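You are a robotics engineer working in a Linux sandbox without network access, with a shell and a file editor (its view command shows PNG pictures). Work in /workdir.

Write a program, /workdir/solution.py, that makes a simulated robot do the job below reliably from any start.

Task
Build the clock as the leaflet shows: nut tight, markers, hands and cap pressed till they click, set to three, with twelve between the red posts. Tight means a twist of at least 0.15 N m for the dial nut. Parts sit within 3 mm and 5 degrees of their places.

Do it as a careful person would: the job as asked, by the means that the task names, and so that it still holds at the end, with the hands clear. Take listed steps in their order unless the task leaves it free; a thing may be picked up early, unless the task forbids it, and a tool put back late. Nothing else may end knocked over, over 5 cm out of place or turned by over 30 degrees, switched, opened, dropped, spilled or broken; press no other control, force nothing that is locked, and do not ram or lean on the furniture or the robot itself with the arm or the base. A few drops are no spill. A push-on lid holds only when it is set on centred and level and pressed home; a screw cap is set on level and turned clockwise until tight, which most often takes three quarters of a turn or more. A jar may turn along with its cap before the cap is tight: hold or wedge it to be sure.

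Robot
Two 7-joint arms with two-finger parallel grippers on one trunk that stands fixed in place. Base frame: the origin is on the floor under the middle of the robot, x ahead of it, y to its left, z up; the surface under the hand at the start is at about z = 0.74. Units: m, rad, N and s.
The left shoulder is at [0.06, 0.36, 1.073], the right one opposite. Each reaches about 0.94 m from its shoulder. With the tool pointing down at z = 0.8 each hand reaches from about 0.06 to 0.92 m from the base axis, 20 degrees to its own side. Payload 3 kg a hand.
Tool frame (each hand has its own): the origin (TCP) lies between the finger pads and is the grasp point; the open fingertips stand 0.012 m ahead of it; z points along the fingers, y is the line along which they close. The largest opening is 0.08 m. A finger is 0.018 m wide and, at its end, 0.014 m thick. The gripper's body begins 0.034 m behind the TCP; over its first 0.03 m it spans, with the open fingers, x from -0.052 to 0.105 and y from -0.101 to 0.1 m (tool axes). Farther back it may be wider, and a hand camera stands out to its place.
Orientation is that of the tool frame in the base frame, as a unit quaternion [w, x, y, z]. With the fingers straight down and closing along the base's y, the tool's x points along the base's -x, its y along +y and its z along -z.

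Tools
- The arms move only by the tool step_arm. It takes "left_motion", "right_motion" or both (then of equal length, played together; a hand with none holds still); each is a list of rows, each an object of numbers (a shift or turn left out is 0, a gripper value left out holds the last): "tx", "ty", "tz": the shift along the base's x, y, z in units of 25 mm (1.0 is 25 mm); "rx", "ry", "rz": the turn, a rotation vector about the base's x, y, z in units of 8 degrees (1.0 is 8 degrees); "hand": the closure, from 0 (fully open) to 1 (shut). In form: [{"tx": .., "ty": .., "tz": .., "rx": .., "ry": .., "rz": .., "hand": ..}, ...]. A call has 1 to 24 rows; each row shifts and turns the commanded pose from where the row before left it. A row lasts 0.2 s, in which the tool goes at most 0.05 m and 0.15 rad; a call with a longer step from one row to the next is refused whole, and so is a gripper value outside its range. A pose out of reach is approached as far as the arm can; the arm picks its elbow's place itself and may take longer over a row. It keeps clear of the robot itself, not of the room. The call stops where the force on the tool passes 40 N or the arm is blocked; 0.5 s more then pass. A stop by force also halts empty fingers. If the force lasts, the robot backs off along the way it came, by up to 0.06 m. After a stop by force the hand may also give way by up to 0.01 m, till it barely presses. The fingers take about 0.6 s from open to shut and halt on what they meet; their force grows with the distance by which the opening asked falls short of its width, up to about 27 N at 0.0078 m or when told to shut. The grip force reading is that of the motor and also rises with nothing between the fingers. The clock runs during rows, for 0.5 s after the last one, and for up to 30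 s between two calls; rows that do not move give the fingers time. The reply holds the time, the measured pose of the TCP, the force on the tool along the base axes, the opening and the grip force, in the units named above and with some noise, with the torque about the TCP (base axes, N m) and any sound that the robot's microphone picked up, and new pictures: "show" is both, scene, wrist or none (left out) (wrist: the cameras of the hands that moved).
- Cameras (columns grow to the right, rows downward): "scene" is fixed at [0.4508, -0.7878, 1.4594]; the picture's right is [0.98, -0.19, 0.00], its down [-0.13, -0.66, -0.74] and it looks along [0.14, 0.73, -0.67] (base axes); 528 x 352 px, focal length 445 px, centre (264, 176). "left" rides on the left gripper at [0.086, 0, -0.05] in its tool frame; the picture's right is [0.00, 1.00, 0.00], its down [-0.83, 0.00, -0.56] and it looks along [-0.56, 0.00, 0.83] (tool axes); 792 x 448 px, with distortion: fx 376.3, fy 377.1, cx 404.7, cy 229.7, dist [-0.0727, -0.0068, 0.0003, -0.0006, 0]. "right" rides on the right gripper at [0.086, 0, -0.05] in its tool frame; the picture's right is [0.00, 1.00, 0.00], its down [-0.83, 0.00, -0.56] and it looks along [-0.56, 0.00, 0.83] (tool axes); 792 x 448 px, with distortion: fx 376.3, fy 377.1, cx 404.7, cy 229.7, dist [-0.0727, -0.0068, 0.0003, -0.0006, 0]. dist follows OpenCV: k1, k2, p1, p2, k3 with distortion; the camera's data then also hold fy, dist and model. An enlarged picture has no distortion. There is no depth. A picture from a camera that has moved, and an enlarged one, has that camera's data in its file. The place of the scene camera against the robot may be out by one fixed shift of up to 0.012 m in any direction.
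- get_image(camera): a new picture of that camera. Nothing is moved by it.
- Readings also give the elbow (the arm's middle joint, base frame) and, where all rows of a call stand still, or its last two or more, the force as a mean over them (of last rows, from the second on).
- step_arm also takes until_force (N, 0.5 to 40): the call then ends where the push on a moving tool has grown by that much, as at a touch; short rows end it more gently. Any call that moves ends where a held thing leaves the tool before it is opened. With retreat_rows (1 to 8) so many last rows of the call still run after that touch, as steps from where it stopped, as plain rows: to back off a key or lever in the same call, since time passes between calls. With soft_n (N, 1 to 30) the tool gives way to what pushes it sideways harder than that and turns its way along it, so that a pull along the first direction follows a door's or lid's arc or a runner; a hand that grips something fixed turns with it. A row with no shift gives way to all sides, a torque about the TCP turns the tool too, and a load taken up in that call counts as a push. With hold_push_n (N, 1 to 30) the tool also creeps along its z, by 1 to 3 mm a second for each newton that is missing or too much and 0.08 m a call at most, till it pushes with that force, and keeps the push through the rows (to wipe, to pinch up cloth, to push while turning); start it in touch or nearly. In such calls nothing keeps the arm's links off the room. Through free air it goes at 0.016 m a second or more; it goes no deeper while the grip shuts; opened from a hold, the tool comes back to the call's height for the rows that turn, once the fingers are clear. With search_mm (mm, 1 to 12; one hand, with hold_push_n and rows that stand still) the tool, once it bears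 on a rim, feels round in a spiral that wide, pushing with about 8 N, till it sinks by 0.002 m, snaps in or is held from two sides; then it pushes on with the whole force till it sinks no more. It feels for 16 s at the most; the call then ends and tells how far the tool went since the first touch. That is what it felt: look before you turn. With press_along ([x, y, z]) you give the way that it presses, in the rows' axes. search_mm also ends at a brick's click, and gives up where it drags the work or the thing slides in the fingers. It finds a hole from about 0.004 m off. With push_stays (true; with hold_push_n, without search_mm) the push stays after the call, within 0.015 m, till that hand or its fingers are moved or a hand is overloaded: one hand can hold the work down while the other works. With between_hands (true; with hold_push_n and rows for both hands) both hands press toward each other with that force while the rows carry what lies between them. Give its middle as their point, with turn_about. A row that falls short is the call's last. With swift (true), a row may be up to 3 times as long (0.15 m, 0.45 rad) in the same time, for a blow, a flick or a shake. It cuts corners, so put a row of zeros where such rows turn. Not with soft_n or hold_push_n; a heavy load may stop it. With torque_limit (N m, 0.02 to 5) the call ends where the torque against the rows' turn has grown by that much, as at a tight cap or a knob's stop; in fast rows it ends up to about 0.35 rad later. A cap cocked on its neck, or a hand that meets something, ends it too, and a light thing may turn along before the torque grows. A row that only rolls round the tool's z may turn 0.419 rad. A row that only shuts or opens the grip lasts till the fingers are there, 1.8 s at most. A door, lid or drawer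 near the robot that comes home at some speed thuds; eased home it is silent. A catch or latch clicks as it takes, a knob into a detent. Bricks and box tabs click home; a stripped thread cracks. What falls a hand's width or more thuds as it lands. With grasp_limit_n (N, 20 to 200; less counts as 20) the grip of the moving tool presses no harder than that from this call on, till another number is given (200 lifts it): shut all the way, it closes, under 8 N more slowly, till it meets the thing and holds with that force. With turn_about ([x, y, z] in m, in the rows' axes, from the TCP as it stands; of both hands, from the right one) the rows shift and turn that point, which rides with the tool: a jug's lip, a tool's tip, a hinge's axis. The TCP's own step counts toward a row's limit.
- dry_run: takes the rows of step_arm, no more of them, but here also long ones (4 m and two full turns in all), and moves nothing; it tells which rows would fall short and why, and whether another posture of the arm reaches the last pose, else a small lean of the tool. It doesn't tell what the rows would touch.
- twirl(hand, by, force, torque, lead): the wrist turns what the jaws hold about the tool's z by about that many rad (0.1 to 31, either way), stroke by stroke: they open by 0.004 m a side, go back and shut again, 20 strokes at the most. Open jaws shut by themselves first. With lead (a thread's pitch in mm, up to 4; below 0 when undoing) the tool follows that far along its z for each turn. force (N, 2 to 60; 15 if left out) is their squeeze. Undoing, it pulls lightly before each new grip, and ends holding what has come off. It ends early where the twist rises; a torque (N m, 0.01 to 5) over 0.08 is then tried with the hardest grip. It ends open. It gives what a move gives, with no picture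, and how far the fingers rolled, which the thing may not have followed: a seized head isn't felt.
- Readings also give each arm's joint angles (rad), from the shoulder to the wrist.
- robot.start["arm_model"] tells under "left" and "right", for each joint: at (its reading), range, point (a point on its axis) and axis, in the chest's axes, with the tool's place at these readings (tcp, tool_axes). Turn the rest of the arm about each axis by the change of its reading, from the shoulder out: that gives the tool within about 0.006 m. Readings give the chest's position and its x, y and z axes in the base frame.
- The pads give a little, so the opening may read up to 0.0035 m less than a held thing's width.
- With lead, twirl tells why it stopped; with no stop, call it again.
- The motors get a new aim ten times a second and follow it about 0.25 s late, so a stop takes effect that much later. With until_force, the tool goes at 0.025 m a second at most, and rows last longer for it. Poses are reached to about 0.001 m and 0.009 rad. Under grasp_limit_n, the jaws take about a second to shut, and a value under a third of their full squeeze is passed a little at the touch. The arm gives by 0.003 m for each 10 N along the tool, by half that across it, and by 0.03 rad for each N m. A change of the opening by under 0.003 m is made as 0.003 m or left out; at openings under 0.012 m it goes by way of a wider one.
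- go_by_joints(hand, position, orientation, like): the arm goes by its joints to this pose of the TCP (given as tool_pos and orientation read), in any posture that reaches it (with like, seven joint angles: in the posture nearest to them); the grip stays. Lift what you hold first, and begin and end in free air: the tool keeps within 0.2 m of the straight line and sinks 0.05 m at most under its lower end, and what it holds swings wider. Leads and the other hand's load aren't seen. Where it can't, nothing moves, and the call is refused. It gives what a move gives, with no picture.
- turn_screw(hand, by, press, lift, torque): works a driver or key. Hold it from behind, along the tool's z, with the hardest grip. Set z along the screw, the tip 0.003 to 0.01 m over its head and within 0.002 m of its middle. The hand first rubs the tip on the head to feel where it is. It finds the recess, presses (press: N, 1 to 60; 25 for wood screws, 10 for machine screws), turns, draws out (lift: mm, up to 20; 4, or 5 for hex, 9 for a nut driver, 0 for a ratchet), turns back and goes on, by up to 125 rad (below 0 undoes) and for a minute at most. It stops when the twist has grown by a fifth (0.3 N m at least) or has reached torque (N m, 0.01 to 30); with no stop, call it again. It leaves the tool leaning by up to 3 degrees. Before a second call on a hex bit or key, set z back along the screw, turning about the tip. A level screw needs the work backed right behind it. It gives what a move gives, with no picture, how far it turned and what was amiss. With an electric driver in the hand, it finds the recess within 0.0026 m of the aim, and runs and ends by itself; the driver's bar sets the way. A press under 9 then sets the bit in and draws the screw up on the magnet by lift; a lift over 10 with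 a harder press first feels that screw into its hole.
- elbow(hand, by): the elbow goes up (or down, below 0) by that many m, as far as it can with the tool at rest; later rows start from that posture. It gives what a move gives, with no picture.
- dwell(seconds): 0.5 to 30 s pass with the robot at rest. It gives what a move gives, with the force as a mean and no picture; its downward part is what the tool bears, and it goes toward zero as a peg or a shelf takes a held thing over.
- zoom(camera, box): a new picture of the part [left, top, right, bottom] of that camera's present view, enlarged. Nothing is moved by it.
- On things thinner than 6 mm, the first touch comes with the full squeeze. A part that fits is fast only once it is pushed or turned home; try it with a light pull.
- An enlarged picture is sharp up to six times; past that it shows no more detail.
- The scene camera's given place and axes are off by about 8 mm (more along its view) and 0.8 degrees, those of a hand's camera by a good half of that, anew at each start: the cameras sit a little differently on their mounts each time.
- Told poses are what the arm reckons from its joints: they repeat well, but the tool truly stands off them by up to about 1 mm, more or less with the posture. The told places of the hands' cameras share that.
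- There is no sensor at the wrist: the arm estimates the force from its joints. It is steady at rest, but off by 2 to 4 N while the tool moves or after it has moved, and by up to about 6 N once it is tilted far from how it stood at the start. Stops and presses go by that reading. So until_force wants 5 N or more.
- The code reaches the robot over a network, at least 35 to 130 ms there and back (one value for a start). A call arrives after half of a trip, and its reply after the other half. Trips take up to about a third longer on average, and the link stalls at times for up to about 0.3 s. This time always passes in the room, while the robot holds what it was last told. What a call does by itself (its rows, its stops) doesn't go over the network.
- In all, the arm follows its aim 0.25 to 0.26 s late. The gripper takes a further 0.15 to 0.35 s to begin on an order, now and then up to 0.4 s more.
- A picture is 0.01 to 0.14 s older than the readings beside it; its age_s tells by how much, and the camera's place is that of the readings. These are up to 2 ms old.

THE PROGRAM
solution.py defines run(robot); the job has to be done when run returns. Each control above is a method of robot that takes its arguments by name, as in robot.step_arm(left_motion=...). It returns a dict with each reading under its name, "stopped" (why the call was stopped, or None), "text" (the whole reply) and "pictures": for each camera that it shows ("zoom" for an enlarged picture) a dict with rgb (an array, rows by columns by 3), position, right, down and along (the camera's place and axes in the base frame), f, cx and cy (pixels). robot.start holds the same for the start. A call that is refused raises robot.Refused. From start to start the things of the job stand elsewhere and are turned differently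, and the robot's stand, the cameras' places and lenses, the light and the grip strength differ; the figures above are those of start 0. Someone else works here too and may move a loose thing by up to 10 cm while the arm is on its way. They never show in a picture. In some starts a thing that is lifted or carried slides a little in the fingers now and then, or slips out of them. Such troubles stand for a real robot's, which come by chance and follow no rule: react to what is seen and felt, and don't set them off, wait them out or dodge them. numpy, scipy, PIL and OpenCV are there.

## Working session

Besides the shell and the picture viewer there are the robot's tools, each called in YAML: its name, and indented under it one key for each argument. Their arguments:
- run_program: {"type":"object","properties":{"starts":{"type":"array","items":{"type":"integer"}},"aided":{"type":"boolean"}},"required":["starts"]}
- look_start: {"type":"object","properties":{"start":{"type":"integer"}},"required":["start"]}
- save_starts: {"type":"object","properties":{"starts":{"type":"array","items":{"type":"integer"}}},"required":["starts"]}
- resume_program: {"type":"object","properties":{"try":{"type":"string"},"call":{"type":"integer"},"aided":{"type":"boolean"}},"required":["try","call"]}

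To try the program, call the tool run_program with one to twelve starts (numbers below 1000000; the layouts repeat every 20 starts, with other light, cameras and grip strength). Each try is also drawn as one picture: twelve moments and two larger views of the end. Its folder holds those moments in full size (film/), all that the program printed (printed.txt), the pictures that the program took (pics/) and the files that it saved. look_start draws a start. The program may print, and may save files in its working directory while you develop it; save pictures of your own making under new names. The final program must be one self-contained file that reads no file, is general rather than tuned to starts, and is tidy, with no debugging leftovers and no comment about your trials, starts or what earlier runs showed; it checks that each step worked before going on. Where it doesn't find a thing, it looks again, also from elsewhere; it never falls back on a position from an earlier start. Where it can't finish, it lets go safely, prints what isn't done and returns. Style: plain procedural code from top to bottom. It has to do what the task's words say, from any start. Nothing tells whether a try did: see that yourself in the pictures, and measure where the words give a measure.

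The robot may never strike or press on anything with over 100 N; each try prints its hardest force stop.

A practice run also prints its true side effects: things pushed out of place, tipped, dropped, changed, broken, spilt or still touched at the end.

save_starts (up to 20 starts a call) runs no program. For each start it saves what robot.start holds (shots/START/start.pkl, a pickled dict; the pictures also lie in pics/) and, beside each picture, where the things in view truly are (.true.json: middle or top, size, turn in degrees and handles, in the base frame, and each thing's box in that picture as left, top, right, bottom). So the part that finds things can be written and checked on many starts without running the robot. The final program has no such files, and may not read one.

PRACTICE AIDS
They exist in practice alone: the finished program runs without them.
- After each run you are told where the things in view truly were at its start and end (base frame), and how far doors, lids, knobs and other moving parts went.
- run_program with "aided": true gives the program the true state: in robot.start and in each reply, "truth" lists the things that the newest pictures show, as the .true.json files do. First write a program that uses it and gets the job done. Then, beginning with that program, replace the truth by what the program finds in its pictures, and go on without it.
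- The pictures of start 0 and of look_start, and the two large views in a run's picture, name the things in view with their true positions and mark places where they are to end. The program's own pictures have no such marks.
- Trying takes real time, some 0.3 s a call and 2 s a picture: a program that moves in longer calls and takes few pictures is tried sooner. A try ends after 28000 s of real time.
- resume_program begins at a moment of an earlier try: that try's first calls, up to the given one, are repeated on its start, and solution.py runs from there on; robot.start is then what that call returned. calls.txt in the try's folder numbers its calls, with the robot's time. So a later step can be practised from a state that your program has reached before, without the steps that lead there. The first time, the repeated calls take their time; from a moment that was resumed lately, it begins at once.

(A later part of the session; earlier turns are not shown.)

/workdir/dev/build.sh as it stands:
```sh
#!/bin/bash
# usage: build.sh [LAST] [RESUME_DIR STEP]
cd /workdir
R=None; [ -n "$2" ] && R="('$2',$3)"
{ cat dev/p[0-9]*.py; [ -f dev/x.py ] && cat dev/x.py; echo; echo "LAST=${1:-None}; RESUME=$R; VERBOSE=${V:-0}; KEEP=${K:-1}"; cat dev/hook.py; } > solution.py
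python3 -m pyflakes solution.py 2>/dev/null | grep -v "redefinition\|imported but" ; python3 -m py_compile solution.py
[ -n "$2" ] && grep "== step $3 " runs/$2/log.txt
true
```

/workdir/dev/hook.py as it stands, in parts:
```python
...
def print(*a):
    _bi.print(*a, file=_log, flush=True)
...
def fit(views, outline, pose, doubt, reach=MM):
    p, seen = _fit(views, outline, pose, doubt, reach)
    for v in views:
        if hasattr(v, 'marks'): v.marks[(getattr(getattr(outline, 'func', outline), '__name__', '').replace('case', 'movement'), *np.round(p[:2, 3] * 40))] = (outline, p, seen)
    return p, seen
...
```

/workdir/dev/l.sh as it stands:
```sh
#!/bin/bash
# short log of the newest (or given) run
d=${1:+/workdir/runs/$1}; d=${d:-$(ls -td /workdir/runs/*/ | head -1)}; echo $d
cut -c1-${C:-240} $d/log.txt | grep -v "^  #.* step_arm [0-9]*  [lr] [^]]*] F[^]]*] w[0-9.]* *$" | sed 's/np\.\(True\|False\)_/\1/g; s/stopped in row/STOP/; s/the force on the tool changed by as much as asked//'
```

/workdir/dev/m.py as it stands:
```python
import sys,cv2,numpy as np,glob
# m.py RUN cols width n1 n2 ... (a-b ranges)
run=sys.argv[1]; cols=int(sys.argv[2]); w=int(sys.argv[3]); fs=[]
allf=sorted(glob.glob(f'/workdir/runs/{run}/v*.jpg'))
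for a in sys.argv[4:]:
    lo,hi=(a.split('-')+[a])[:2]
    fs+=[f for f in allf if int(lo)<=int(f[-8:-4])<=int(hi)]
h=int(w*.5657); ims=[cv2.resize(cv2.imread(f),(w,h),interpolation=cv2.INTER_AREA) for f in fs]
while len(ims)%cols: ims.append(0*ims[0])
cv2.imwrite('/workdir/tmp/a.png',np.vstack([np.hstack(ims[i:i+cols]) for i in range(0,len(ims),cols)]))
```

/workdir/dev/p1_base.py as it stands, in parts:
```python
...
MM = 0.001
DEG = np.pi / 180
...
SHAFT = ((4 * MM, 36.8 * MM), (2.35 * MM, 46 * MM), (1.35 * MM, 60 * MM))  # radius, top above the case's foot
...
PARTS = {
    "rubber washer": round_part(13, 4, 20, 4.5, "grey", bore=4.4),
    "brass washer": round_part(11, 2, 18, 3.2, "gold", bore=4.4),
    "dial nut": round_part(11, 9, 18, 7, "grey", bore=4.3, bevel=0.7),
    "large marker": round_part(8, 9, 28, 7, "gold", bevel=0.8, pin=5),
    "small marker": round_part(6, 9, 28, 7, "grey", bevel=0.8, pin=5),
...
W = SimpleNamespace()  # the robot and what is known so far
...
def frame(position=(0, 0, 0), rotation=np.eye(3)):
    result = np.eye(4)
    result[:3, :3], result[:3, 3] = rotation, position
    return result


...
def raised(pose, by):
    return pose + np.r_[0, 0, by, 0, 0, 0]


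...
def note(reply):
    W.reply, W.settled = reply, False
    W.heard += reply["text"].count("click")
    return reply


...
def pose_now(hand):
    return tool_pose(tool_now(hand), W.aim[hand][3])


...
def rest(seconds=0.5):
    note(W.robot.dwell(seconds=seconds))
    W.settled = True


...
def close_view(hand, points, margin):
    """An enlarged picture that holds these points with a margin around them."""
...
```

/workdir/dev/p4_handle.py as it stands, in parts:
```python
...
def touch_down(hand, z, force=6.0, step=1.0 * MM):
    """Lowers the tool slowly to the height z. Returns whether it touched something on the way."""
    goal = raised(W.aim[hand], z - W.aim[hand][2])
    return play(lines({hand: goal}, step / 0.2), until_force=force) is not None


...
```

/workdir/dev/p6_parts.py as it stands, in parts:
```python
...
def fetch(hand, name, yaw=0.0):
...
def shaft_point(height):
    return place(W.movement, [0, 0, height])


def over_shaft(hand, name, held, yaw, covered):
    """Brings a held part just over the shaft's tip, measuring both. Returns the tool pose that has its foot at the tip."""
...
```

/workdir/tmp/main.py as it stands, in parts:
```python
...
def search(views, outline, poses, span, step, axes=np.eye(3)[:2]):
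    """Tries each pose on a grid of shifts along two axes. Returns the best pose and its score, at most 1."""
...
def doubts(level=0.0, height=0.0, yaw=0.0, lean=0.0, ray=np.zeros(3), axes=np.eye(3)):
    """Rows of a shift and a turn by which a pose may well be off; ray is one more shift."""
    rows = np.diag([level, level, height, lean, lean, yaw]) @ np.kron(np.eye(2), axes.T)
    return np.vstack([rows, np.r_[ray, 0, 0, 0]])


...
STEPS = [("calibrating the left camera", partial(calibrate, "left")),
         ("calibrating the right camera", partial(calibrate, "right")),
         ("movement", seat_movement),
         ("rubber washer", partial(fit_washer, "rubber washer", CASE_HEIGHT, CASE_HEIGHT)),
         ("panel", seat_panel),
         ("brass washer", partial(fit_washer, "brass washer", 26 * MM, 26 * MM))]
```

```bash
cd /workdir; cat dev/p3_find.py dev/p4_handle.py
```

```text
# ---------------------------------------------------------------- finding things

def turned(pose, angles):
    return [pose @ upright((0, 0, 0), angle) for angle in angles]


def tint_fits(view, name, pose):
    part = PARTS[name]
    face = np.vstack([ring(part.bore + share * (part.radius - part.bore), 0, 16) for share in (0.3, 0.5, 0.7)])
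    _, red, yellow = colour(view, place(pose, face[:, :3]))
    return {"red": red > 0.55 and yellow < 0.3, "gold": yellow > 0.5, "grey": max(abs(red), abs(yellow)) < 0.17}[part.tint]


def find_parts(view, name, z=None):
    """The poses of all upright parts of this kind that a picture shows, best first."""
    part, found = PARTS[name], []
    outline = partial(round_outline, part)
    z = W.table + part.top if z is None else z
    for centre in circles(view, z, part.radius - 0.4 * part.bevel)[:60]:
        pose = upright(centre)
        if not tint_fits(view, name, pose):
            continue
        if len(part.blade):
            pose = search([view], outline, turned(pose, np.arange(0, 360, 2) * DEG), 0, 0.7 * MM)[0]
        pose, seen = fit([view], outline, pose, doubts(MM, yaw=3 * DEG * bool(len(part.blade)),
                                                       ray=along_ray(view, centre, W.mount_doubt[view.hand])))
        if seen > 0.7 and all(apart(pose[:3, 3], other[:3, 3]) > part.radius for _, other in found):
            found.append((seen, pose))
    return [pose for _, pose in sorted(found, key=lambda item: -item[0])]


def find_panel(view, z):
    """The panel by its circle of holes, or None."""
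    points, shade, clear = plan_view(view, z, MM)
    light = shade[..., 2]
    depth = cv2.morphologyEx(light, cv2.MORPH_BLACKHAT, np.ones((13, 13), np.uint8)) * clear
    holes = peaks(points, cv2.GaussianBlur(depth, (0, 0), 1.5), 0.5, 13)[:200]
    best, best_seen = None, 0.5
    for centre in holes:
        spokes = (holes - centre)[np.abs(np.linalg.norm(holes - centre, axis=1) - HOLE_CIRCLE) < 5 * MM]
        votes = np.exp(12j * bearing(spokes.T)).sum()
        if abs(votes) > 5:
            poses = turned(upright(centre, np.angle(votes) / 12), np.array([-30, 0, 30]) * DEG)
            pose = search([view], panel_outline, poses, 3 * MM, 1.5 * MM)[0]
            pose, seen = fit([view], panel_outline, pose, doubts(5 * MM, 10 * MM, 3 * DEG), 4 * MM)
            if seen > best_seen:
                best, best_seen = pose, seen
    return best


def find_cradle(view):
    """The cradle by its red posts, with x toward the side between them, or None."""
    points, shade, clear = plan_view(view, W.table + 45 * MM, MM)
    red = np.float32((shade[..., 0] - shade[..., 1] > 0.6) & (shade[..., 1] - shade[..., 2] < 0.25)) * clear
    posts = peaks(points, cv2.GaussianBlur(red, (0, 0), 9), 0.45, 41)[:6]
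    spacing, best, best_seen = POST[0] + POST[1], None, 0.45
    for a in posts:
        for b in posts:
            if abs(apart(a, b) - spacing) < 20 * MM:
                yaw = bearing(b - a) - np.pi / 2
                centre = np.r_[((a + b - spacing * heading(yaw)) / 2)[:2], W.table]
                poses = turned(upright(centre, yaw), np.arange(-5, 6) * DEG)
                pose = search([view], cradle_outline, poses, 14 * MM, MM)[0]
                pose, seen = fit([view], cradle_outline, pose, doubts(2 * MM, 2 * MM, 2 * DEG), 1.5 * MM)
                if seen > best_seen:
                    best, best_seen = pose, seen
    return best


def leaning(pose, angles, count=12):
    """A pose and the same one tipped by each angle to all sides, about the middle of the movement's case."""
    middle = frame((0, 0, CASE_HEIGHT / 2))
    return [pose] + [pose @ middle @ frame(rotation=turn(angle * axis)) @ inverse(middle)
                     for angle in angles for axis in heading(np.arange(count) * 2 * np.pi / count)]


def find_movements(view):
    """Places where a dark case with a brass shaft over it may stand, best first."""
    points, shade, clear = plan_view(view, W.table + 20 * MM, MM)
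    light = shade.mean(2)
    bright = cv2.dilate(cv2.GaussianBlur(light, (0, 0), 5), np.ones((91, 91), np.uint8))
    dark = np.float32((light < bright - 0.55) & (np.abs(shade[..., 0] - shade[..., 2]) < 0.22)) * clear
    scores = cv2.GaussianBlur(dark, (0, 0), 14) - cv2.GaussianBlur(dark, (0, 0), 45)
    found = []
    for centre in peaks(points, scores, 0.22, 51)[:5]:
        poses = turned(upright(np.r_[centre[:2], W.table + BOARD]), np.arange(0, 90, 5) * DEG)
        pose, score = search([view], case_outline, poses, 12 * MM, 2 * MM)
        if score > 0.3:
            found.append((score, pose))
    return [pose for _, pose in sorted(found, key=lambda item: -item[0])]


def fit_movement(views, rough):
    """The movement, level or tipped, with x toward its hanger, and the share of its outline that was seen."""
    best, best_seen = rough, 0.0
    for lift in (-8 * MM, -2 * MM, 4 * MM):
        poses = leaning(frame(lift * UP) @ rough, np.arange(6, 32, 6) * DEG, 16)
        pose = search(views, case_outline, poses, 12 * MM, 2 * MM)[0]
        pose = search(views, case_outline, turned(pose, np.arange(0, 90, 3) * DEG), 4 * MM, 2 * MM)[0]
        pose = fit(views, case_outline, pose, doubts(3 * MM, 3 * MM, 5 * DEG, 5 * DEG), 5 * MM)[0]
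        pose = search(views, movement_outline, turned(pose, np.arange(4) * np.pi / 2), 0, MM)[0]
        pose, seen = fit(views, movement_outline, pose, doubts(2 * MM, 2 * MM, 3 * DEG, 3 * DEG), 1.5 * MM)
        if seen > best_seen:
            best, best_seen = pose, seen
    return best, best_seen


# ---------------------------------------------------------------- calibrating the hand cameras

def solve_mount(views, outlines, marks, size_known):
    """The camera's true place on the hand, from upright round marks seen at several turns of the wrist.
    Returns the marks' true places and how closely the pictures agree."""
    def group(eye):
        return np.vstack([carried(frame(mark), outline(eye - mark)) for outline, mark in zip(outlines, marks)])

    def moved(x):
        return marks + np.c_[x[7:].reshape(-1, 2), np.full(len(marks), x[6])]

    def misses(x):
        for view in views:
            view.camera = view.tool @ W.mount[hand] @ nudge(x)
        places = moved(x)
        off = [(project(view, places[index]) - pixel) / pixels_per_metre(view, places[index])
               for view, index, pixel in sightings]
        return np.r_[np.ravel(off), 1e-3 * x, 10 * size_known * (np.sqrt(places.var(0).sum()) - size)] / MM

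    hand, size, spread = views[0].hand, np.sqrt(marks.var(0).sum()), np.inf
    for span in (24 * MM, 2 * MM):
        sightings = []
        for view in views:
            shift = search([view], group, [frame()], span, span / 12)[0][:3, 3]
            for index, (outline, mark) in enumerate(zip(outlines, marks)):
                pose = search([view], outline, [frame(mark + shift)], 2 * MM + span / 8, 0.5 * MM)[0]
                pose, seen = fit([view], outline, pose, doubts(2 * MM, ray=along_ray(view, mark, span / 2)))
                if seen > 0.6:
                    sightings.append((view, index, project(view, pose[:3, 3])))
        if len(sightings) < 0.6 * len(views) * len(marks):
            return marks, np.inf
        x = least_squares(misses, np.zeros(7 + 2 * len(marks)), loss="soft_l1", f_scale=0.3, x_scale=MM).x
        spread = np.percentile(np.abs(misses(x)[:2 * len(sightings)]), 85) * MM
        marks = moved(x)
        W.mount[hand] = W.mount[hand] @ nudge(x)
    return marks, spread


# ---------------------------------------------------------------- getting about and looking around

CARRY = 140 * MM  # the height above the table at which the tool travels
PARKING = {"left": (0.36, 0.32, 1.05), "right": (0.36, -0.44, 1.05)}
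LOOKOUTS = {"left": ((0.53, 0.17, 1.02, 22), (0.55, 0.17, 1.0, 0), (0.52, -0.02, 1.04, 15), (0.45, 0.28, 1.0, 25)),
            "right": ((0.51, -0.3, 1.08, 22), (0.55, -0.3, 1.0, 0), (0.52, -0.1, 1.04, 15), (0.45, -0.45, 1.0, 25))}
CALIBRATION_VIEWS = ((-70, 12, 0.22), (0, -8, 0.27), (0, 18, 0.2), (80, 25, 0.2), (160, 12, 0.22))  # yaw, pitch, range


def other(hand):
    return HANDS[hand == "left"]


def rise(hand):
    """Straight up to the travelling height."""
    short = W.table + CARRY - W.aim[hand][2]
    if short > 3 * MM:
        move(hand, raised(W.aim[hand], short))


def swing(hand, goal):
    """Turns the tool on the spot by the last joint alone, and sets the elbow upright over the arm."""
    joints, angle = reading(hand, "joint angles"), azimuth(hand, goal)
    like = [-SIDE[hand] * angle, joints[1], 0.0, joints[3], 0.0, joints[5], SIDE[hand] * (goal[3] - angle)]
    x, y, z, w = Rotation.from_matrix(tool_frame(goal)[:3, :3]).as_quat().tolist()
    reply = note(W.robot.go_by_joints(hand=hand, position=goal[:3].tolist(), orientation=[w, x, y, z],
                                      like=[float(joint) for joint in like]))
    W.aim[hand] = goal.copy()
    if reply["stopped"]:
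        W.aim[hand] = pose_now(hand)
        raise Trouble(f"a turn was stopped: {reply['stopped']}")


def cross(hand, goal):
    """A move high above the table. Big turns by rows would swing the elbow out, so they are left to the wrist."""
    unturned = goal.copy()
    unturned[3] = W.aim[hand][3] + azimuth(hand, goal) - azimuth(hand, W.aim[hand])
    small = abs(goal[3] - unturned[3]) < 50 * DEG
    if small or np.abs(unturned - W.aim[hand]).max() > 2 * MM:
        move(hand, goal if small else unturned)
    if not small or abs(reading(hand, "joint angles")[2]) > 0.3:
        swing(hand, goal)


def park(hand):
    goal = pose_at(PARKING[hand])
    if np.abs(W.aim[hand] - goal).max() > 0.02:
        rise(hand)
        cross(hand, goal)


def travel(hand, goal):
    """Up, across and down to a tool pose, with the other hand out of the way."""
    park(other(hand))
    if apart(goal, W.aim[hand]) > 15 * MM or np.abs(goal[3:] - W.aim[hand][3:]).max() > 10 * DEG:
        rise(hand)
        cross(hand, raised(goal, max(0.0, W.table + CARRY - goal[2])))
        if goal[2] > W.table + CARRY - MM:
            return
    move(hand, goal)


def lookout(hand, index):
    *position, pitch = LOOKOUTS[hand][index]
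    return pose_at(position, 0.0, pitch * DEG)


def look_around(hand):
    """Yields wide pictures of the table: the latest ones first, then new ones from place after place."""
    yield from sorted(W.views[::-1], key=lambda view: view.hand != hand)[:4]
    for looker in (hand, other(hand)):
        for index in range(len(LOOKOUTS[looker])):
            travel(looker, lookout(looker, index))
            W.views.append(wide_view(looker))
            yield W.views[-1]


def calibration_marks(view):
    """The panel's holes for the right camera, the markers in their rack for the left one."""
    if view.hand == "right":
        panel = find_panel(view, W.table + PANEL_ON_BLOCK)
        if panel is None:
            return [], []
        outlines = [partial(hole_outline, hole_kind(hour)) for hour in range(12)]
        return outlines, place(panel, hole_places())
    markers = [(name, pose) for name in ("small marker", "large marker") for pose in find_parts(view, name)]
    middle = np.median([pose[:3, 3] for _, pose in markers] or [np.zeros(3)], 0)
    markers = [(name, pose) for name, pose in markers if apart(pose[:3, 3], middle) < 0.13]
    if len(markers) < 6:
        return [], []
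    pixels = project(view, [pose[:3, 3] for _, pose in markers])
    return ([partial(round_outline, PARTS[name]) for name, _ in markers],
            on_level(view, pixels, W.table + PARTS["small marker"].top))


def calibrate(hand):
    """Finds how a camera really sits on its hand, by looking at the same marks from all round."""
    for index in (0, 1, 0, 2, 3):
        W.mount[hand] = W.told_mount[hand]
        travel(hand, lookout(hand, index))
        overview = wide_view(hand)
        outlines, marks = calibration_marks(overview)
        if not outlines:
            continue
        views = []
        for yaw, pitch, distance in CALIBRATION_VIEWS:
            yaw = yaw if hand == "right" else -yaw - 20
            travel(hand, viewpoint(hand, np.mean(marks, 0), distance, yaw * DEG, pitch * DEG))
            views.append(close_view(hand, marks, 25 * MM))
        marks, spread = solve_mount(views, outlines, marks, size_known=hand == "right")
        if spread < 0.5 * MM:
            W.mount_doubt[hand] = 1.5 * MM
            overview.camera = overview.tool @ W.mount[hand]
            W.views.append(overview)
            if hand == "right":
                W.table = marks[0, 2] - PANEL_ON_BLOCK
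            return
    raise Trouble(f"the {hand} camera could not be calibrated")


# ---------------------------------------------------------------- gripping and feeling

def touch_down(hand, z, force=6.0, step=1.0 * MM):
    """Lowers the tool slowly to the height z. Returns whether it touched something on the way."""
    goal = raised(W.aim[hand], z - W.aim[hand][2])
    return play(lines({hand: goal}, step / 0.2), until_force=force) is not None


def holds(hand, width):
    return width - 4.5 * MM < opening(hand) < width + 1.5 * MM


def grip(hand, width, soft=False):
    """Shuts the jaws, on a soft thing only just. Returns whether they stand as on a thing of this width."""
    set_jaws(hand, width - 3 * MM if soft else 0)
    return holds(hand, width)


def push(hand, force, seconds=1.6, **options):
    """Presses along the tool with this force."""
    note(W.robot.step_arm(**{hand + "_motion": [row()] * round(seconds / 0.2)}, hold_push_n=force, **options))
    W.aim[hand] = pose_now(hand)


def yaw_choices(hand, position, yaws):
    """The given yaws and their full turns that the wrist can take at this place, nearest to neutral first."""
    choices = [wrap(yaw) + turns * 2 * np.pi for yaw in yaws for turns in (-1, 0, 1)]
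    return sorted((yaw for yaw in choices if spare_roll(hand, pose_at(position, yaw)) > 8 * DEG), key=abs)
```

```bash
cd /workdir; cat dev/p5_movement.py dev/p6_parts.py dev/p7_panel.py dev/p9_run.py
```

```text
# ---------------------------------------------------------------- the movement

def hide_movement(view, pose):
    corners = [(x, y, z) for x in (-32 * MM, 50 * MM) for y in (-32 * MM, 32 * MM) for z in (0, CASE_HEIGHT)]
    hide(view, place(pose, corners + [(0, 0, 62 * MM)]))


def measure_cradle(hand, held=None):
    """Takes a close look at the cradle, and looks around for it if it is not where it was."""
    for view in look_around(hand):
        rough = find_cradle(view)
        if rough is None:
            continue
        travel(hand, viewpoint(hand, rough[:3, 3] + 30 * MM * UP, 0.27, 0.0, 15 * DEG))
        view = close_view(hand, place(rough, [(x, y, SEAT) for x in (-0.1, 0.1) for y in (-0.1, 0.1)]), 20 * MM)
        if held is not None:
            hide_movement(view, view.tool @ held)
        pose = search([view], cradle_outline, [upright(np.r_[rough[:2, 3], W.table], bearing(rough[:, 0]))], 6 * MM, MM)[0]
        pose, seen = fit([view], cradle_outline, pose, doubts(2 * MM, 0.3 * MM, 2 * DEG), 1.5 * MM)
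        if seen > 0.5:
            W.cradle = pose
            return
    raise Trouble("the cradle was not found")


def measure_movement(hand, rough):
    """The movement's pose from two sides, or None."""
    views = []
    for yaw in (-45, 45):
        travel(hand, viewpoint(hand, rough[:3, 3] + 20 * MM * UP, 0.2, yaw * DEG, 5 * DEG))
        views.append(close_view(hand, rough[:3, 3] + 20 * MM * UP, 60 * MM))
    pose, seen = fit_movement(views, rough)
    return pose if seen > 0.65 else None


def lean_of(pose):
    return np.arccos(np.clip(pose[2, 2], -1, 1))


def take_movement(hand, pose):
    """Grips the movement by its bush; the jaws close along its lean, which sets it upright.
    Returns its pose in the tool's frame, or None."""
    lean, yaw = lean_of(pose), bearing(pose[:, 0])
    yaws = bearing(pose[:, 2]) + np.array([-90, 90]) * DEG if lean > 4 * DEG else np.arange(0, 360, 15) * DEG
    change = bearing(W.cradle[:, 0]) - yaw
    options = [(max(abs(first), abs(second)), first) for first in yaw_choices(hand, pose[:3, 3], yaws)
               for second in yaw_choices(hand, W.cradle[:3, 3], [first + change])]
    if not options:
        raise Trouble("the wrist cannot turn the movement to the notch")
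    tips = CASE_HEIGHT + 6 * MM + 18 * MM * np.tan(lean)
    goal = pose_at(place(pose, [0, 0, tips + 4 * MM]) + (FINGERTIP - 4 * MM) * UP, min(options)[1])
    set_jaws(hand, 26 * MM)
    travel(hand, raised(goal, 45 * MM))
    view = close_view(hand, pose[:3, 3] + 20 * MM * UP, 50 * MM)
    again, seen = fit([view], movement_outline, pose, doubts(2 * MM), 2 * MM)
    if seen < 0.55 or touch_down(hand, goal[2], step=3 * MM) or not grip(hand, 2 * SHAFT[0][0]):
        return None
    held = inverse(tool_now(hand)) @ upright(goal[:3] - (tips + FINGERTIP) * UP, yaw)
    move(hand, raised(goal, 30 * MM), 0.05)
    return held


def movement_in_hand(hand, held):
    """Measures again how the movement sits in the jaws; None if it is not there."""
    if not holds(hand, 2 * SHAFT[0][0]):
        return None
    view = close_view(hand, place(tool_now(hand) @ held, [0, 0, 20 * MM]), 50 * MM)
    poses = turned(view.tool @ held, np.arange(-12, 13, 3) * DEG)
    pose = search([view], movement_outline, poses, 8 * MM, MM, view.tool[:3, [0, 2]].T)[0]
    pose, seen = fit([view], movement_outline, pose, doubts(2 * MM, 3 * MM, 5 * DEG, 4 * DEG), 2 * MM)
    return inverse(view.tool) @ pose if seen > 0.5 else None


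def tool_for(hand, held, goal):
    """The tool pose that brings a held thing to this pose."""
    pose = tool_pose(goal @ inverse(held), 0.0)
    choices = yaw_choices(hand, pose[:3], [pose[3]])
    pose[3] = min(choices, key=lambda yaw: abs(yaw - W.aim[hand][3])) if choices else pose[3]
    return pose


def seat_movement():
    hand = "right"
    measure_cradle(hand)
    held = None
    for view in look_around(hand):
        for rough in find_movements(view):
            pose = measure_movement(hand, rough)
            if pose is not None:
                held = take_movement(hand, pose)
                break
        if held is not None:
            break
    rise(hand)
    held = movement_in_hand(hand, held)
    seat = W.cradle @ frame(POCKET_FLOOR * UP)
    travel(hand, raised(tool_for(hand, held, seat), 35 * MM))
    held = movement_in_hand(hand, held)
    goal = tool_for(hand, held, seat)
    move(hand, raised(goal, 9 * MM), 0.1)
    touch_down(hand, goal[2] - 4 * MM)
    print("movement down", (pose_now(hand) - goal)[:3] * 1000)
    set_jaws(hand, 26 * MM)
    rise(hand)
    W.movement = measure_movement(hand, seat)
    print("movement", (inverse(seat) @ W.movement)[:3, 3] * 1000, turn_vector((inverse(seat) @ W.movement)[:3, :3]) / DEG)


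# ---------------------------------------------------------------- picking up the round parts

def part_doubts(part, level, height):
    return doubts(level, height, 3 * DEG if len(part.blade) else 0.0)


def measure_part(hand, name, rough, yaw):
    """Comes down over a part, looking at it from two heights. Returns its pose, or None if it is not there."""
    part, pose, views = PARTS[name], rough, []
    outline = partial(round_outline, part)
    size = part.blade[-1][0] if len(part.blade) else part.radius
    for height, span in ((W.table + CARRY - rough[2, 3], 12 * MM), (FINGERTIP + 22 * MM, 6 * MM)):
        travel(hand, pose_at(pose[:3, 3] + height * UP, yaw))
        views.append(close_view(hand, pose[:3, 3], size + span + 4 * MM))
        pose = search(views[-1:], outline, [pose], span, 0.5 * MM)[0]
        pose, seen = fit(views[-1:], outline, pose, part_doubts(part, MM, 0) + doubts(ray=along_ray(views[-1], pose[:3, 3], 3 * MM)))
        if seen < 0.6:
            return None
    pose, seen = fit(views, outline, pose, part_doubts(part, 2 * MM, 3 * MM), 2 * MM)
    print("   part", name, pose[:3, 3] * 1000, round(seen, 2), [tint_fits(view, name, pose) for view in views])
    return pose if seen > 0.65 and any(tint_fits(view, name, pose) for view in views) else None


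def take_part(hand, name, rough, yaw):
    """Picks up a round part by its rim. Returns its pose in the tool's frame, or None."""
    part = PARTS[name]
    set_jaws(hand, 2 * part.radius + 12 * MM)
    pose = measure_part(hand, name, rough, yaw)
    if pose is None:
        return None
    goal = pose_at(pose[:3, 3] + (FINGERTIP - part.grip) * UP, yaw)
    move(hand, raised(goal, part.grip + 4 * MM), 0.1)
    if touch_down(hand, goal[2], step=1.5 * MM) or not grip(hand, 2 * part.radius, name == "rubber washer"):
        return None
    rest()
    held = inverse(tool_now(hand)) @ pose
    print("   grip", held[:3, 3] * 1000)
    held[1, 3] = 0
    move(hand, raised(W.aim[hand], 15 * MM), 0.03)
    rise(hand)
    return held


def part_in_hand(view, name, held):
    """Measures again how a part sits in the jaws; None if it is not there."""
    part = PARTS[name]
    outline = partial(round_outline, part)
    axes = view.tool[:3, :3]
    pose = search([view], outline, [view.tool @ held], 3 * MM, 0.3 * MM, axes.T[:2])[0]
    doubt = np.vstack([doubts(2 * MM, 0.3 * MM, 3 * DEG * bool(len(part.blade)), axes=axes), np.r_[0, 0, 0, 2 * DEG * axes[:, 1]]])
    pose, seen = fit([view], outline, pose, doubt, 0.7 * MM)
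    again = inverse(view.tool) @ pose
    print("   held", again[:3, 3] * 1000, "was", held[:3, 3] * 1000, turn_vector(again[:3, :3] @ held[:3, :3].T) / DEG, round(seen, 2))
    return again if seen > 0.55 else None


def fetch(hand, name, yaw=0.0):
    for view in look_around(hand):
        for rough in find_parts(view, name):
            held = take_part(hand, name, rough, yaw)
            if held is not None:
                return held
    raise Trouble(f"the {name} was not found")


# ---------------------------------------------------------------- putting parts on the shaft

def shaft_point(height):
    return place(W.movement, [0, 0, height])


def over_shaft(hand, name, held, yaw, covered):
    """Brings a held part just over the shaft's tip, measuring both. Returns the tool pose that has its foot at the tip."""
    part, views = PARTS[name], []
    outline = partial(shaft_outline, above=covered)
    foot = place(held, [0, 0, -part.height])
    side = yaw_choices(hand, W.movement[:3, 3], [yaw - 75 * DEG, yaw + 75 * DEG])
    for look in (min(side, key=lambda choice: abs(choice - yaw) + 0.1 * abs(choice)), yaw):
        goal = pose_at(shaft_point(SHAFT[-1][1]) + (foot[2] + 12 * MM) * UP, look)
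        if views:
            swing(hand, goal)
        else:
            travel(hand, goal)
        views.append(close_view(hand, [shaft_point(covered), place(tool_now(hand), held[:3, 3])], part.radius + 6 * MM))
    held = part_in_hand(views[-1], name, held)
    pose = search(views, outline, [upright(W.movement[:3, 3], bearing(W.movement[:, 0]))], 4 * MM, 0.4 * MM)[0]
    pose, seen = fit(views, outline, pose, doubts(MM, 0.3 * MM), 0.6 * MM)
    print("   shaft", pose[:3, 3] * 1000, (pose - W.movement)[:3, 3] * 1000, round(seen, 2))
    W.movement = pose
    goal = pose_at(np.zeros(3), yaw)
    goal[:3] = shaft_point(SHAFT[-1][1]) - place(tool_frame(goal) @ held, [0, 0, -part.height])
    move(hand, raised(goal, 3 * MM), 0.05)
    return goal


def fit_washer(name, seat, covered):
    hand = "left"
    held = fetch(hand, name)
    goal = over_shaft(hand, name, held, 0.0, covered)
    z = goal[2] - SHAFT[-1][1] + seat
    touch_down(hand, z - 3 * MM, step=1.5 * MM)
    print("   down", (pose_now(hand) - raised(goal, z - goal[2]))[:3] * 1000)
    if pose_now(hand)[2] > z + 4 * MM:
        push(hand, 8, search_mm=3)
        touch_down(hand, z - 3 * MM, step=1.5 * MM)
        print("   down", (pose_now(hand) - raised(goal, z - goal[2]))[:3] * 1000)
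    set_jaws(hand, 2 * PARTS[name].radius + 10 * MM)
    rise(hand)
    close_view(hand, shaft_point(seat), 30 * MM)


# ---------------------------------------------------------------- the panel
# It is too wide for one pair of jaws and too low to be pinched by its faces, so it is carried between the
# shut left fingers and the two open right fingers, which lean so that their tips reach under its edges.

def square(pose):
    """The same square thing with its x axis toward the side that faces most nearly forward."""
    yaw = bearing(pose[:, 0])
    return pose @ upright((0, 0, 0), wrap(yaw, np.pi / 2) - yaw)


def measure_panel(hand, rough):
    travel(hand, viewpoint(hand, rough[:3, 3], 0.24, 0.0, 15 * DEG))
    view = close_view(hand, place(rough, hole_places()), 35 * MM)
    pose = search([view], panel_outline, turned(rough, np.arange(-4, 5) * DEG), 10 * MM, MM)[0]
    pose, seen = fit([view], panel_outline, pose, doubts(2 * MM, MM, 2 * DEG, 0.5 * DEG))
    print("   panel", pose[:3, 3] * 1000, turn_vector(pose[:3, :3]) / DEG, round(seen, 2))
    return square(pose) if seen > 0.6 else None


def panel_grips(panel):
    """For each hand, the tool pose at which its fingers just touch the panel's lower edge."""
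    grips = {}
    for hand, x in (("left", -38 * MM), ("right", -12 * MM)):
        edge = place(panel, [x, SIDE[hand] * PANEL_HALF, -PANEL_THICKNESS])
        if hand == "left":
            pose = pose_at(edge, azimuth(hand, edge) - 170 * DEG, 22 * DEG)
            touch = [8.5 * MM, 12 * MM, 9 * MM]
        else:
            pose = pose_at(edge, bearing(panel[:, 0]) + 90 * DEG, -10 * DEG)
            touch = [-9 * MM, 0, 7 * MM]
        pose[:3] -= tool_frame(pose)[:3, :3] @ touch
        grips[hand] = pose
    return grips


def shifted(pose, shift):
    return pose + np.r_[shift, 0, 0, 0]


def drag_panel(panel, shift):
    """Slides the panel on its block with the two right fingertips."""
    hand = "right"
    set_jaws(hand, 20 * MM)
    start = pose_at(panel[:3, 3] + FINGERTIP * UP)
    travel(hand, raised(start, 6 * MM))
    touch_down(hand, start[2] - 5 * MM)
    play(lines({hand: shifted(W.aim[hand], shift)}, 0.02))
    move(hand, raised(pose_now(hand), 30 * MM))


def carry(panel, goal, speed):
    """Moves both hands as one, so that the panel between them goes from one pose to another."""
    change = np.r_[goal[:3, 3] - panel[:3, 3], turn_vector(goal[:3, :3] @ panel[:3, :3].T)]
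    steps = int(np.ceil(max(1, (np.linalg.norm(change[:3]) + 0.15 * np.linalg.norm(change[3:])) / (0.2 * speed))))
    moves = [frame(panel[:3, 3] + share * change[:3], turn(share * change[3:]) @ panel[:3, :3]) @ inverse(panel)
             for share in np.arange(1, steps + 1) / steps]
    stopped = play({hand: [tool_pose(step @ tool_frame(W.aim[hand]), W.aim[hand][3]) for step in moves] for hand in HANDS})
    if stopped:
        raise Trouble(f"carrying the panel was stopped: {stopped}")
    rest()


def panel_in_hands(guess):
    """The carried panel's pose as the left camera sees it, or None."""
    view = close_view("left", place(guess, hole_places()), 20 * MM)
    pose = search([view], panel_outline, turned(guess, np.arange(-4, 5) * DEG), 8 * MM, 0.5 * MM)[0]
    pose, seen = fit([view], panel_outline, pose, doubts(2 * MM, 3 * MM, 2 * DEG, 1.5 * DEG), 1.5 * MM)
    print("   carried", pose[:3, 3] * 1000, (pose - guess)[:3, 3] * 1000, turn_vector(pose[:3, :3]) / DEG, round(seen, 2))
    return pose


def forces():
    return {hand: reading(hand, "contact_force") for hand in HANDS}


def seat_panel():
    views = []
    for yaw in (-45, 45):
        travel("left", viewpoint("left", shaft_point(40 * MM), 0.17, yaw * DEG, 0.0))
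        views.append(close_view("left", shaft_point(40 * MM), 30 * MM))
    outline = partial(shaft_outline, above=22 * MM)
    pose = search(views, outline, [W.movement], 4 * MM, 0.4 * MM)[0]
    W.movement, seen = fit(views, outline, pose, doubts(MM, 0.3 * MM), 0.6 * MM)
    print("   shaft", W.movement[:3, 3] * 1000, seen)
    for view in look_around("right"):
        rough = find_panel(view, W.table + PANEL_ON_BLOCK)
        panel = None if rough is None else measure_panel("right", rough)
        if panel is not None:
            break
    short = 30 * MM - spare_reach("left", panel_grips(panel)["left"])
    print("   short", short)
    if short > 5 * MM:
        drag_panel(panel, panel[:3, :3] @ np.array([-1, 1, 0]) * min(0.75 * short, 40 * MM))
        panel = measure_panel("right", frame(panel[:3, :3] @ np.array([-1, 1, 0]) * min(0.75 * short, 40 * MM)) @ panel)
    W.two = True
    grips = panel_grips(panel)
    print("   spare", [(spare_reach(h, grips[h]), spare_roll(h, grips[h]) / DEG) for h in HANDS])
    inward = unit(np.r_[(grips["right"] - grips["left"])[:2], 0])
    wide = {hand: shifted(grips[hand], -SIDE[hand] * 7 * MM * inward) for hand in HANDS}
    set_jaws("left", 0)
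    set_jaws("right", FULL_OPENING)
    travel("right", raised(wide["right"], 0.1))
    cross("left", shifted(wide["left"], [-0.08, 0.12, 0.1]))
    move("left", raised(wide["left"], 0.1))
    move_hands({hand: raised(wide[hand], 20 * MM) for hand in HANDS}, 0.1)
    panel_in_hands(panel)
    for hand in HANDS:
        if touch_down(hand, wide[hand][2], 8, step=2 * MM):
            raise Trouble("touched")
    rest()
    free = forces()
    play(lines({hand: grips[hand] for hand in HANDS}, 0.02))
    for _ in range(12):
        rest()
        squeeze = [-SIDE[hand] * (forces()[hand] - free[hand]) @ inward for hand in HANDS]
        print("   squeeze", np.array(squeeze))
        if np.mean(squeeze) > 15:
            break
        play({hand: [shifted(W.aim[hand], SIDE[hand] * 0.8 * MM * inward)] for hand in HANDS})
    panel = panel_in_hands(panel)
    high = W.movement[2, 3] + SHAFT[-1][1] + PANEL_THICKNESS + 15 * MM
    goal = frame((high - panel[2, 3]) * UP) @ panel
    carry(panel, goal, 0.03)
    panel = panel_in_hands(goal)
    goal = upright(np.r_[W.movement[:2, 3], high], bearing(square(W.cradle)[:, 0]))
    carry(panel, goal, 0.06)
    panel = panel_in_hands(goal)
    for bottom in (SHAFT[-1][1] + 3 * MM, SHAFT[0][1] + 2 * MM, SHAFT[0][1] - 3 * MM, 27 * MM, 22 * MM):
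        goal[2, 3] = W.movement[2, 3] + bottom + PANEL_THICKNESS
        carry(panel, goal, 0.015)
        panel = panel_in_hands(goal)
        print("   forces", [forces()[hand] - free[hand] for hand in HANDS])
    play(lines({hand: shifted(W.aim[hand], -SIDE[hand] * 10 * MM * inward) for hand in HANDS}, 0.01))
    for hand in HANDS:
        W.aim[hand] = pose_now(hand)
    move_hands({hand: raised(W.aim[hand], 0.11) for hand in HANDS}, 0.1)
    W.two = False
    W.panel = measure_panel("right", goal)


STEPS = [("calibrating the left camera", partial(calibrate, "left")),
         ("calibrating the right camera", partial(calibrate, "right")),
         ("movement", seat_movement),
         ("rubber washer", partial(fit_washer, "rubber washer", CASE_HEIGHT, CASE_HEIGHT)),
         ("panel", seat_panel),
         ("brass washer", partial(fit_washer, "brass washer", 26 * MM, 26 * MM))]
```

```bash
cd /workdir; dev/build.sh 6 012_start14 5; C=200 dev/l.sh 012_start14 | tail -30
```

```text
== step 5 end call 197
  #163 t230 step_arm 1  l [ 545.9 -222.5  794.8] F[-1. 12.  1.] w0.0 r [ 573.6 -428.   795.8] F[  1. -14.   0.] w79.7 
   squeeze [14.28 12.08]
  #165 t232 step_arm 1  l [ 546.3 -222.9  794.7] F[-2. 15.  2.] w0.0 r [ 573.3 -427.6  796.2] F[  2. -16.   0.] w79.7 
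   squeeze [16.89 13.87]
   carried [ 586.04 -327.12  794.99] [ 1.87  0.39 -0.39] [-0.17 -0.18  0.87] 0.81
  #168 t236 step_arm 10  l [ 546.8 -222.7  852.4] F[-2. 14. -3.] w0.0 r [ 573.8 -427.3  855.7] F[  1. -15.  -1.] w79.7 
   carried [ 586.18 -326.4   853.5 ] [ 0.14  0.72 -1.26] [-0.84 -0.17  0.99] 0.77
  #171 t242 step_arm 24  l [554.6  58.5 856. ] F[-1. 14.  0.] w0.0 r [ 580.8 -146.4  854.2] F[  1. -16.  -1.] w79.7 
   carried [593.71 -45.53 854.66] [-0.5   0.19 -0.1 ] [0.68 0.14 0.56] 0.81
  #174 t245 step_arm 5  l [555.3  58.7 843.1] F[-2. 15.  0.] w0.0 r [ 581.5 -146.4  843.2] F[  0. -13.   1.] w79.7 
   carried [594.42 -45.72 842.56] [ 0.21  0.   -0.2 ] [0.19 0.26 0.45] 0.82
   forces [array([-2.3, 17.1,  0.1]), array([  0.9, -12.2,   0.2])]
  #177 t249 step_arm 9  l [555.3  58.6 818.5] F[-1. 14. -0.] w0.0 r [ 581.2 -146.6  820.8] F[  0. -14.   2.] w79.7 
   carried [594.36 -45.61 819.45] [0.16 0.11 0.9 ] [-0.22 -0.38  0.6 ] 0.81
   forces [array([-1. , 15.5, -0.6]), array([  0.8, -12.4,   0.9])]
  #180 t252 step_arm 3  l [555.7  59.1 812.9] F[-0. 15. -2.] w0.0 r [ 581.4 -146.1  814.6] F[  0. -14.   1.] w79.7 
   carried [594.33 -45.33 813.43] [ 0.12  0.39 -0.13] [-0.26  0.14  0.4 ] 0.76
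   forces [array([-0.6, 16.7, -1.9]), array([  1. , -11.7,   0.7])]
  #183 t254 step_arm 3  l [555.8  58.7 807. ] F[ 1. 16. -1.] w0.0 r [ 581.7 -146.5  807.2] F[ -1. -14.   0.] w79.7 
   carried [594.32 -46.04 806.56] [ 0.11 -0.32 -0.2 ] [ 0.51 -0.05  0.43] 0.81
   forces [array([ 0.1, 16.8, -0.9]), array([  0.2, -11.7,   0. ])]
  #186 t256 step_arm 3  l [554.4  58.  800.8] F[-0. 14. -2.] w0.0 r [ 581.2 -147.   803.1] F[ -1. -15.  -1.] w79.7 
   carried [593.56 -46.24 801.97] [-0.65 -0.52  0.21] [-0.4  -0.28  0.75] 0.76
   forces [array([-1.1, 15.4, -1.1]), array([ -0.4, -13.4,  -1.2])]
  #189 t259 step_arm 6  l [553.8  62.5 802.5] F[ 1.  0. -0.] w0.0 r [ 581.1 -150.4  803.3] F[-0. -1.  1.] w79.7 
  #190 t261 step_arm 6  l [553.   63.  911.7] F[ 0.  0. -1.] w0.0 r [ 581.3 -150.6  913. ] F[-1. -0. -0.] w79.7 
  #192 t269 go_by_joints 0 [ 0.13 -0.79  0.01  2.82  0.    1.11  0.13] l [ 360.   320.3 1050.3] F[-0. -0. -0.] w0.0 
  #194 t274 go_by_joints 0 [0.48 0.45 0.04 1.71 0.12 1.21 0.46] r [585.9 -38.7 953.7] F[-2. -0.  2.] w79.7 
   panel [592.51 -47.35 800.24] [-0.09 -0.01  0.37] 0.99
== step 5 end call 197
```

resume_program:
  try: "012_start14"
  call: 197

```text
start 14: the program ran to its end; ended at 316 s after 30 calls; force stops 0; side effects: none; picture: runs/013_start14/film.png
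truly, at the start (base frame, m): clock cradle middle [0.593, -0.047, 0.772], turned -89.0 degrees; clock movement middle [0.373, -0.304, 0.78], turned -90.0 degrees; rubber washer middle [0.56, 0.264, 0.758], turned -90.0 degrees; poured panel middle [0.584, -0.327, 0.792], turned -89.0 degrees; brass washer middle [0.56, 0.21, 0.757], turned -90.0 degrees; dial nut middle [0.546, 0.164, 0.753], turned 83.0 degrees; large marker middle [0.405, 0.264, 0.761], turned -90.0 degrees; small marker middle [0.449, 0.264, 0.761], turned -90.0 degrees; small marker middle [0.449, 0.218, 0.761], turned -90.0 degrees; large marker middle [0.405, 0.218, 0.761], turned -90.0 degrees; small marker middle [0.449, 0.172, 0.761], turned -90.0 degrees; small marker middle [0.449, 0.126, 0.761], turned -90.0 degrees; large marker middle [0.405, 0.172, 0.761], turned -90.0 degrees; small marker middle [0.493, 0.264, 0.761], turned -90.0 degrees; small marker middle [0.493, 0.218, 0.761], turned -90.0 degrees; large marker middle [0.405, 0.126, 0.761], turned -90.0 degrees
truly, at the end (base frame, m): clock cradle middle [0.593, -0.047, 0.772], turned -89.0 degrees; clock movement middle [0.602, -0.046, 0.804], turned -89.0 degrees; rubber washer middle [0.593, -0.047, 0.792], turned -91.0 degrees; poured panel middle [0.592, -0.047, 0.797], turned -89.0 degrees; brass washer middle [0.592, -0.047, 0.801], turned -90.0 degrees; dial nut middle [0.546, 0.164, 0.753], turned 83.0 degrees; large marker middle [0.405, 0.264, 0.761], turned -90.0 degrees; small marker middle [0.449, 0.264, 0.761], turned -90.0 degrees; small marker middle [0.449, 0.218, 0.761], turned -90.0 degrees; large marker middle [0.405, 0.218, 0.761], turned -90.0 degrees; small marker middle [0.449, 0.172, 0.761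], turned -90.0 degrees; small marker middle [0.449, 0.126, 0.761], turned -90.0 degrees; large marker middle [0.405, 0.172, 0.761], turned -90.0 degrees; small marker middle [0.493, 0.264, 0.761], turned -90.0 degrees; small marker middle [0.493, 0.218, 0.761], turned -90.0 degrees; large marker middle [0.405, 0.126, 0.761], turned -90.0 degrees
```

```bash
cd /workdir; cat runs/013_start14/log.txt | cut -c1-220; ls runs/013_start14; python3 dev/m.py 013_start14 3 660 197-230
```

```text
== step 5 brass washer call 197 real 0 elbow y 0.00
  #198 t278 step_arm 1{'hand': 0.575}  l [ 359.9  320.2 1049.9] F[-0. -0.  0.] w34.1 
  #199 t282 step_arm 12  r [ 361.4 -440.1 1049.8] F[0. 0. 0.] w79.7 
  #200 t284 step_arm 8  l [560.2 209.5 880.2] F[0. 0. 1.] w34.1 
  #203 t286 step_arm 3  l [560.7 210.1 792.8] F[-2.  0. -1.] w34.1 
   part brass washer [560.6  210.97 757.99] 0.84 [np.True_, np.True_]
  #206 t288 step_arm 1  l [560.3 210.8 774.6] F[0. 1. 1.] w34.1 
  #207 t290 step_arm 5 {'until_force': 6.0} l [560.7 210.6 766.7] F[0. 1. 1.] w34.1 
  #208 t291 step_arm 1{'hand': 1.0}  l [560.6 210.7 766.6] F[0. 1. 1.] w20.9 
   grip [0.02 0.27 8.61]
  #210 t293 step_arm 3  l [560.3 210.8 781.3] F[-0.  1. -0.] w20.9 
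  #211 t294 step_arm 3  l [560.6 211.5 880.1] F[ 2. -0. -0.] w20.9 
  #212 t296 step_arm 7  l [594.4 -45.3 880.1] F[ 1.  0. -0.] w20.9 
  #213 t299 go_by_joints 0 [ 0.64  0.6   0.01  1.72 -0.01  0.83 -0.64] l [594.3 -46.1 879.8] F[-0.  0. -1.] w20.9 
  #214 t299 step_arm 1  l [593.8 -45.9 856.9] F[ 1. -0. -1.] w20.9 
  #217 t303 go_by_joints 0 [ 0.66  0.64 -0.01  1.72  0.01  0.78  0.64] l [594.  -45.3 856.3] F[-1. -1. -1.] w20.9 
   held [-0.43  0.46  8.58] was [0.02 0.   8.61] [-0.   -0.22 -0.  ] 0.76
   shaft [593.75 -45.34 773.73] [-0.46  0.38 -0.03] 0.74
  #220 t305 step_arm 1  l [593.4 -46.4 847.6] F[0. 0. 0.] w20.9 
  #221 t311 step_arm 24 {'until_force': 6.0} l [593.1 -46.4 812.8] F[ 0. -1.  3.] w20.9 
  #222 t312 step_arm 3 {'until_force': 6.0} l [593.3 -46.6 812.8] F[ 0. -0.  1.] w20.9 stopped in row 3 (left hand): the force on the tool changed by as much as was asked; the commanded pose now lies on the row's line, a
   down [-0.02 -0.79  2.5 ]
  #223 t313 step_arm 1{'hand': 0.6}  l [592.6 -46.  812.8] F[ 0. -0.  0.] w31.7 
  #224 t314 step_arm 2  l [592.6 -45.7 880.3] F[-1. -2. -0.] w31.7 
== step 6 end call 227
calls.txt
ck5.pkl
ck6.pkl
film
film.png
log.txt
pics
printed.txt
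solution.py
v0202.jpg
v0202.pkl
v0205.jpg
v0205.pkl
v0216.jpg
v0216.pkl
v0219.jpg
v0219.pkl
v0226.jpg
v0226.pkl
```

View /workdir/tmp/a.png

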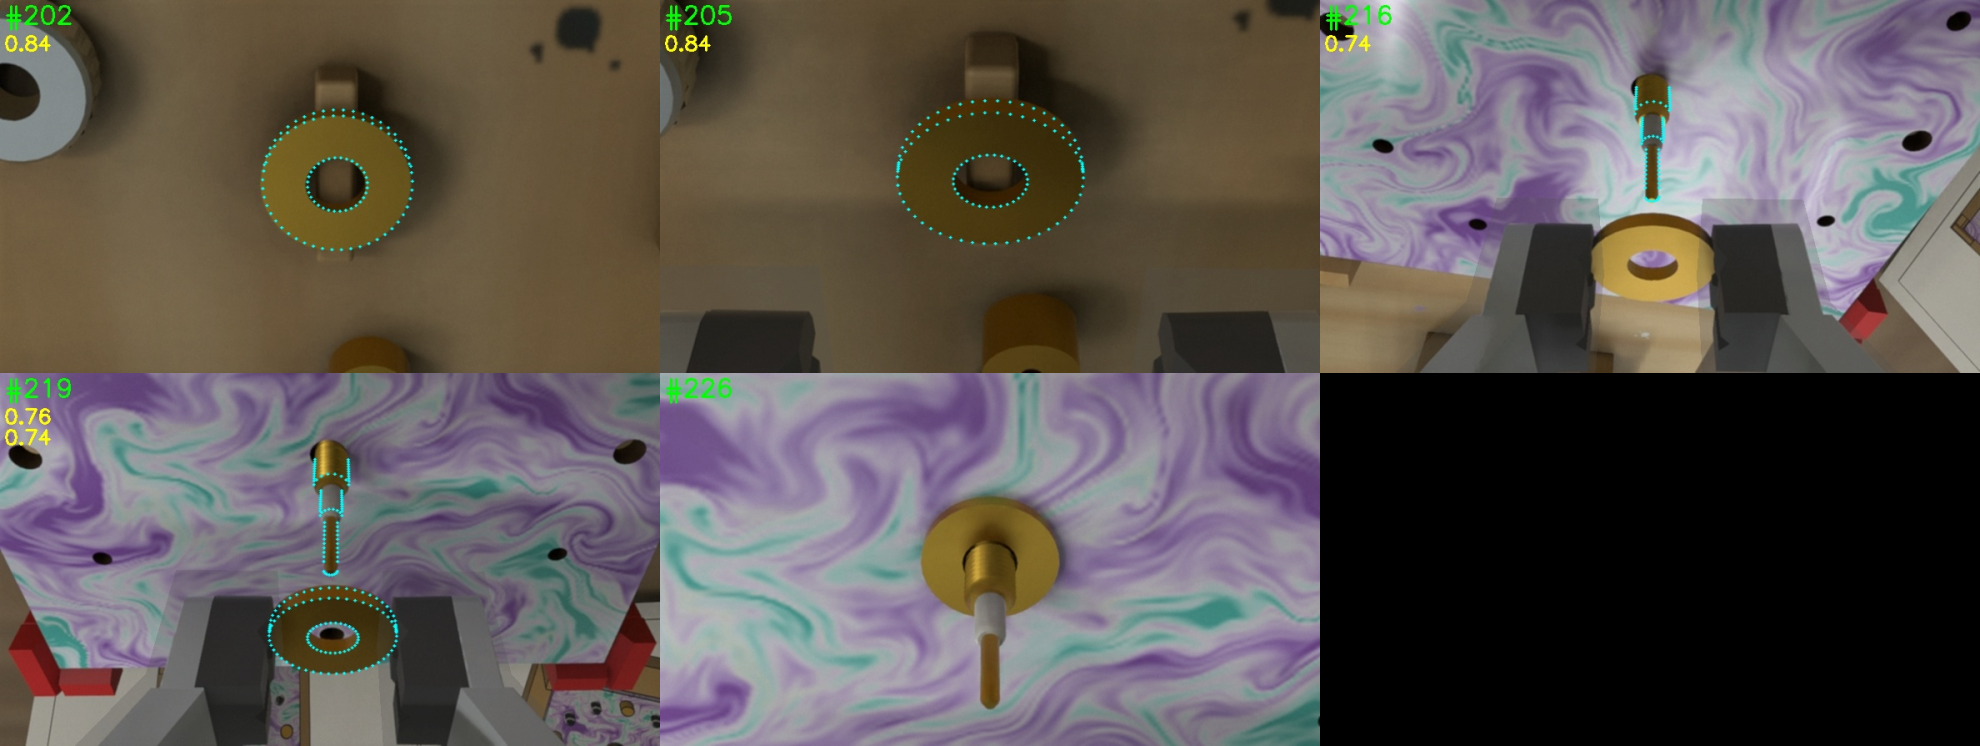

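```bash
cd /workdir; cat > dev/x.py <<'EOF'

def nut_on():
    hand, name = "left", "dial nut"
    held = fetch(hand, name)
    goal = over_shaft(hand, name, held, 0.0, 28 * MM)
    z = goal[2] - SHAFT[-1][1] + 28 * MM
    W.nutz = z
    touch_down(hand, z - 3 * MM, step=1.5 * MM)
    print("   down", (pose_now(hand) - raised(goal, z - goal[2]))[:3] * 1000)
    rest()
    close_view(hand, shaft_point(40 * MM), 30 * MM)

def nut_test():
    hand = "left"
    for i in range(3):
        r = note(W.robot.twirl(hand=hand, by=6.28, force=15, torque=0.25, lead=1.0))
        print(r["text"][:900])
        W.aim[hand] = pose_now(hand)
        print("   at", (pose_now(hand)[2] - W.nutz) * 1000, W.aim[hand][3:] / DEG)
        view = close_view(hand, shaft_point(35 * MM), 30 * MM)
        outline = partial(round_outline, PARTS["dial nut"])
        pose = search([view], outline, [frame(shaft_point(h * MM)) for h in np.arange(36, 48, 0.4)], 0, 0.3 * MM)[0]
        pose, seen = fit([view], outline, pose, doubts(0.1 * MM, MM))
        print("   nut", pose[:3, 3] * 1000, seen)

STEPS += [("nut on", nut_on), ("nut test", nut_test)]
EOF
dev/build.sh 8 013_start14 6
```

```text
== step 6 end call 227
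```

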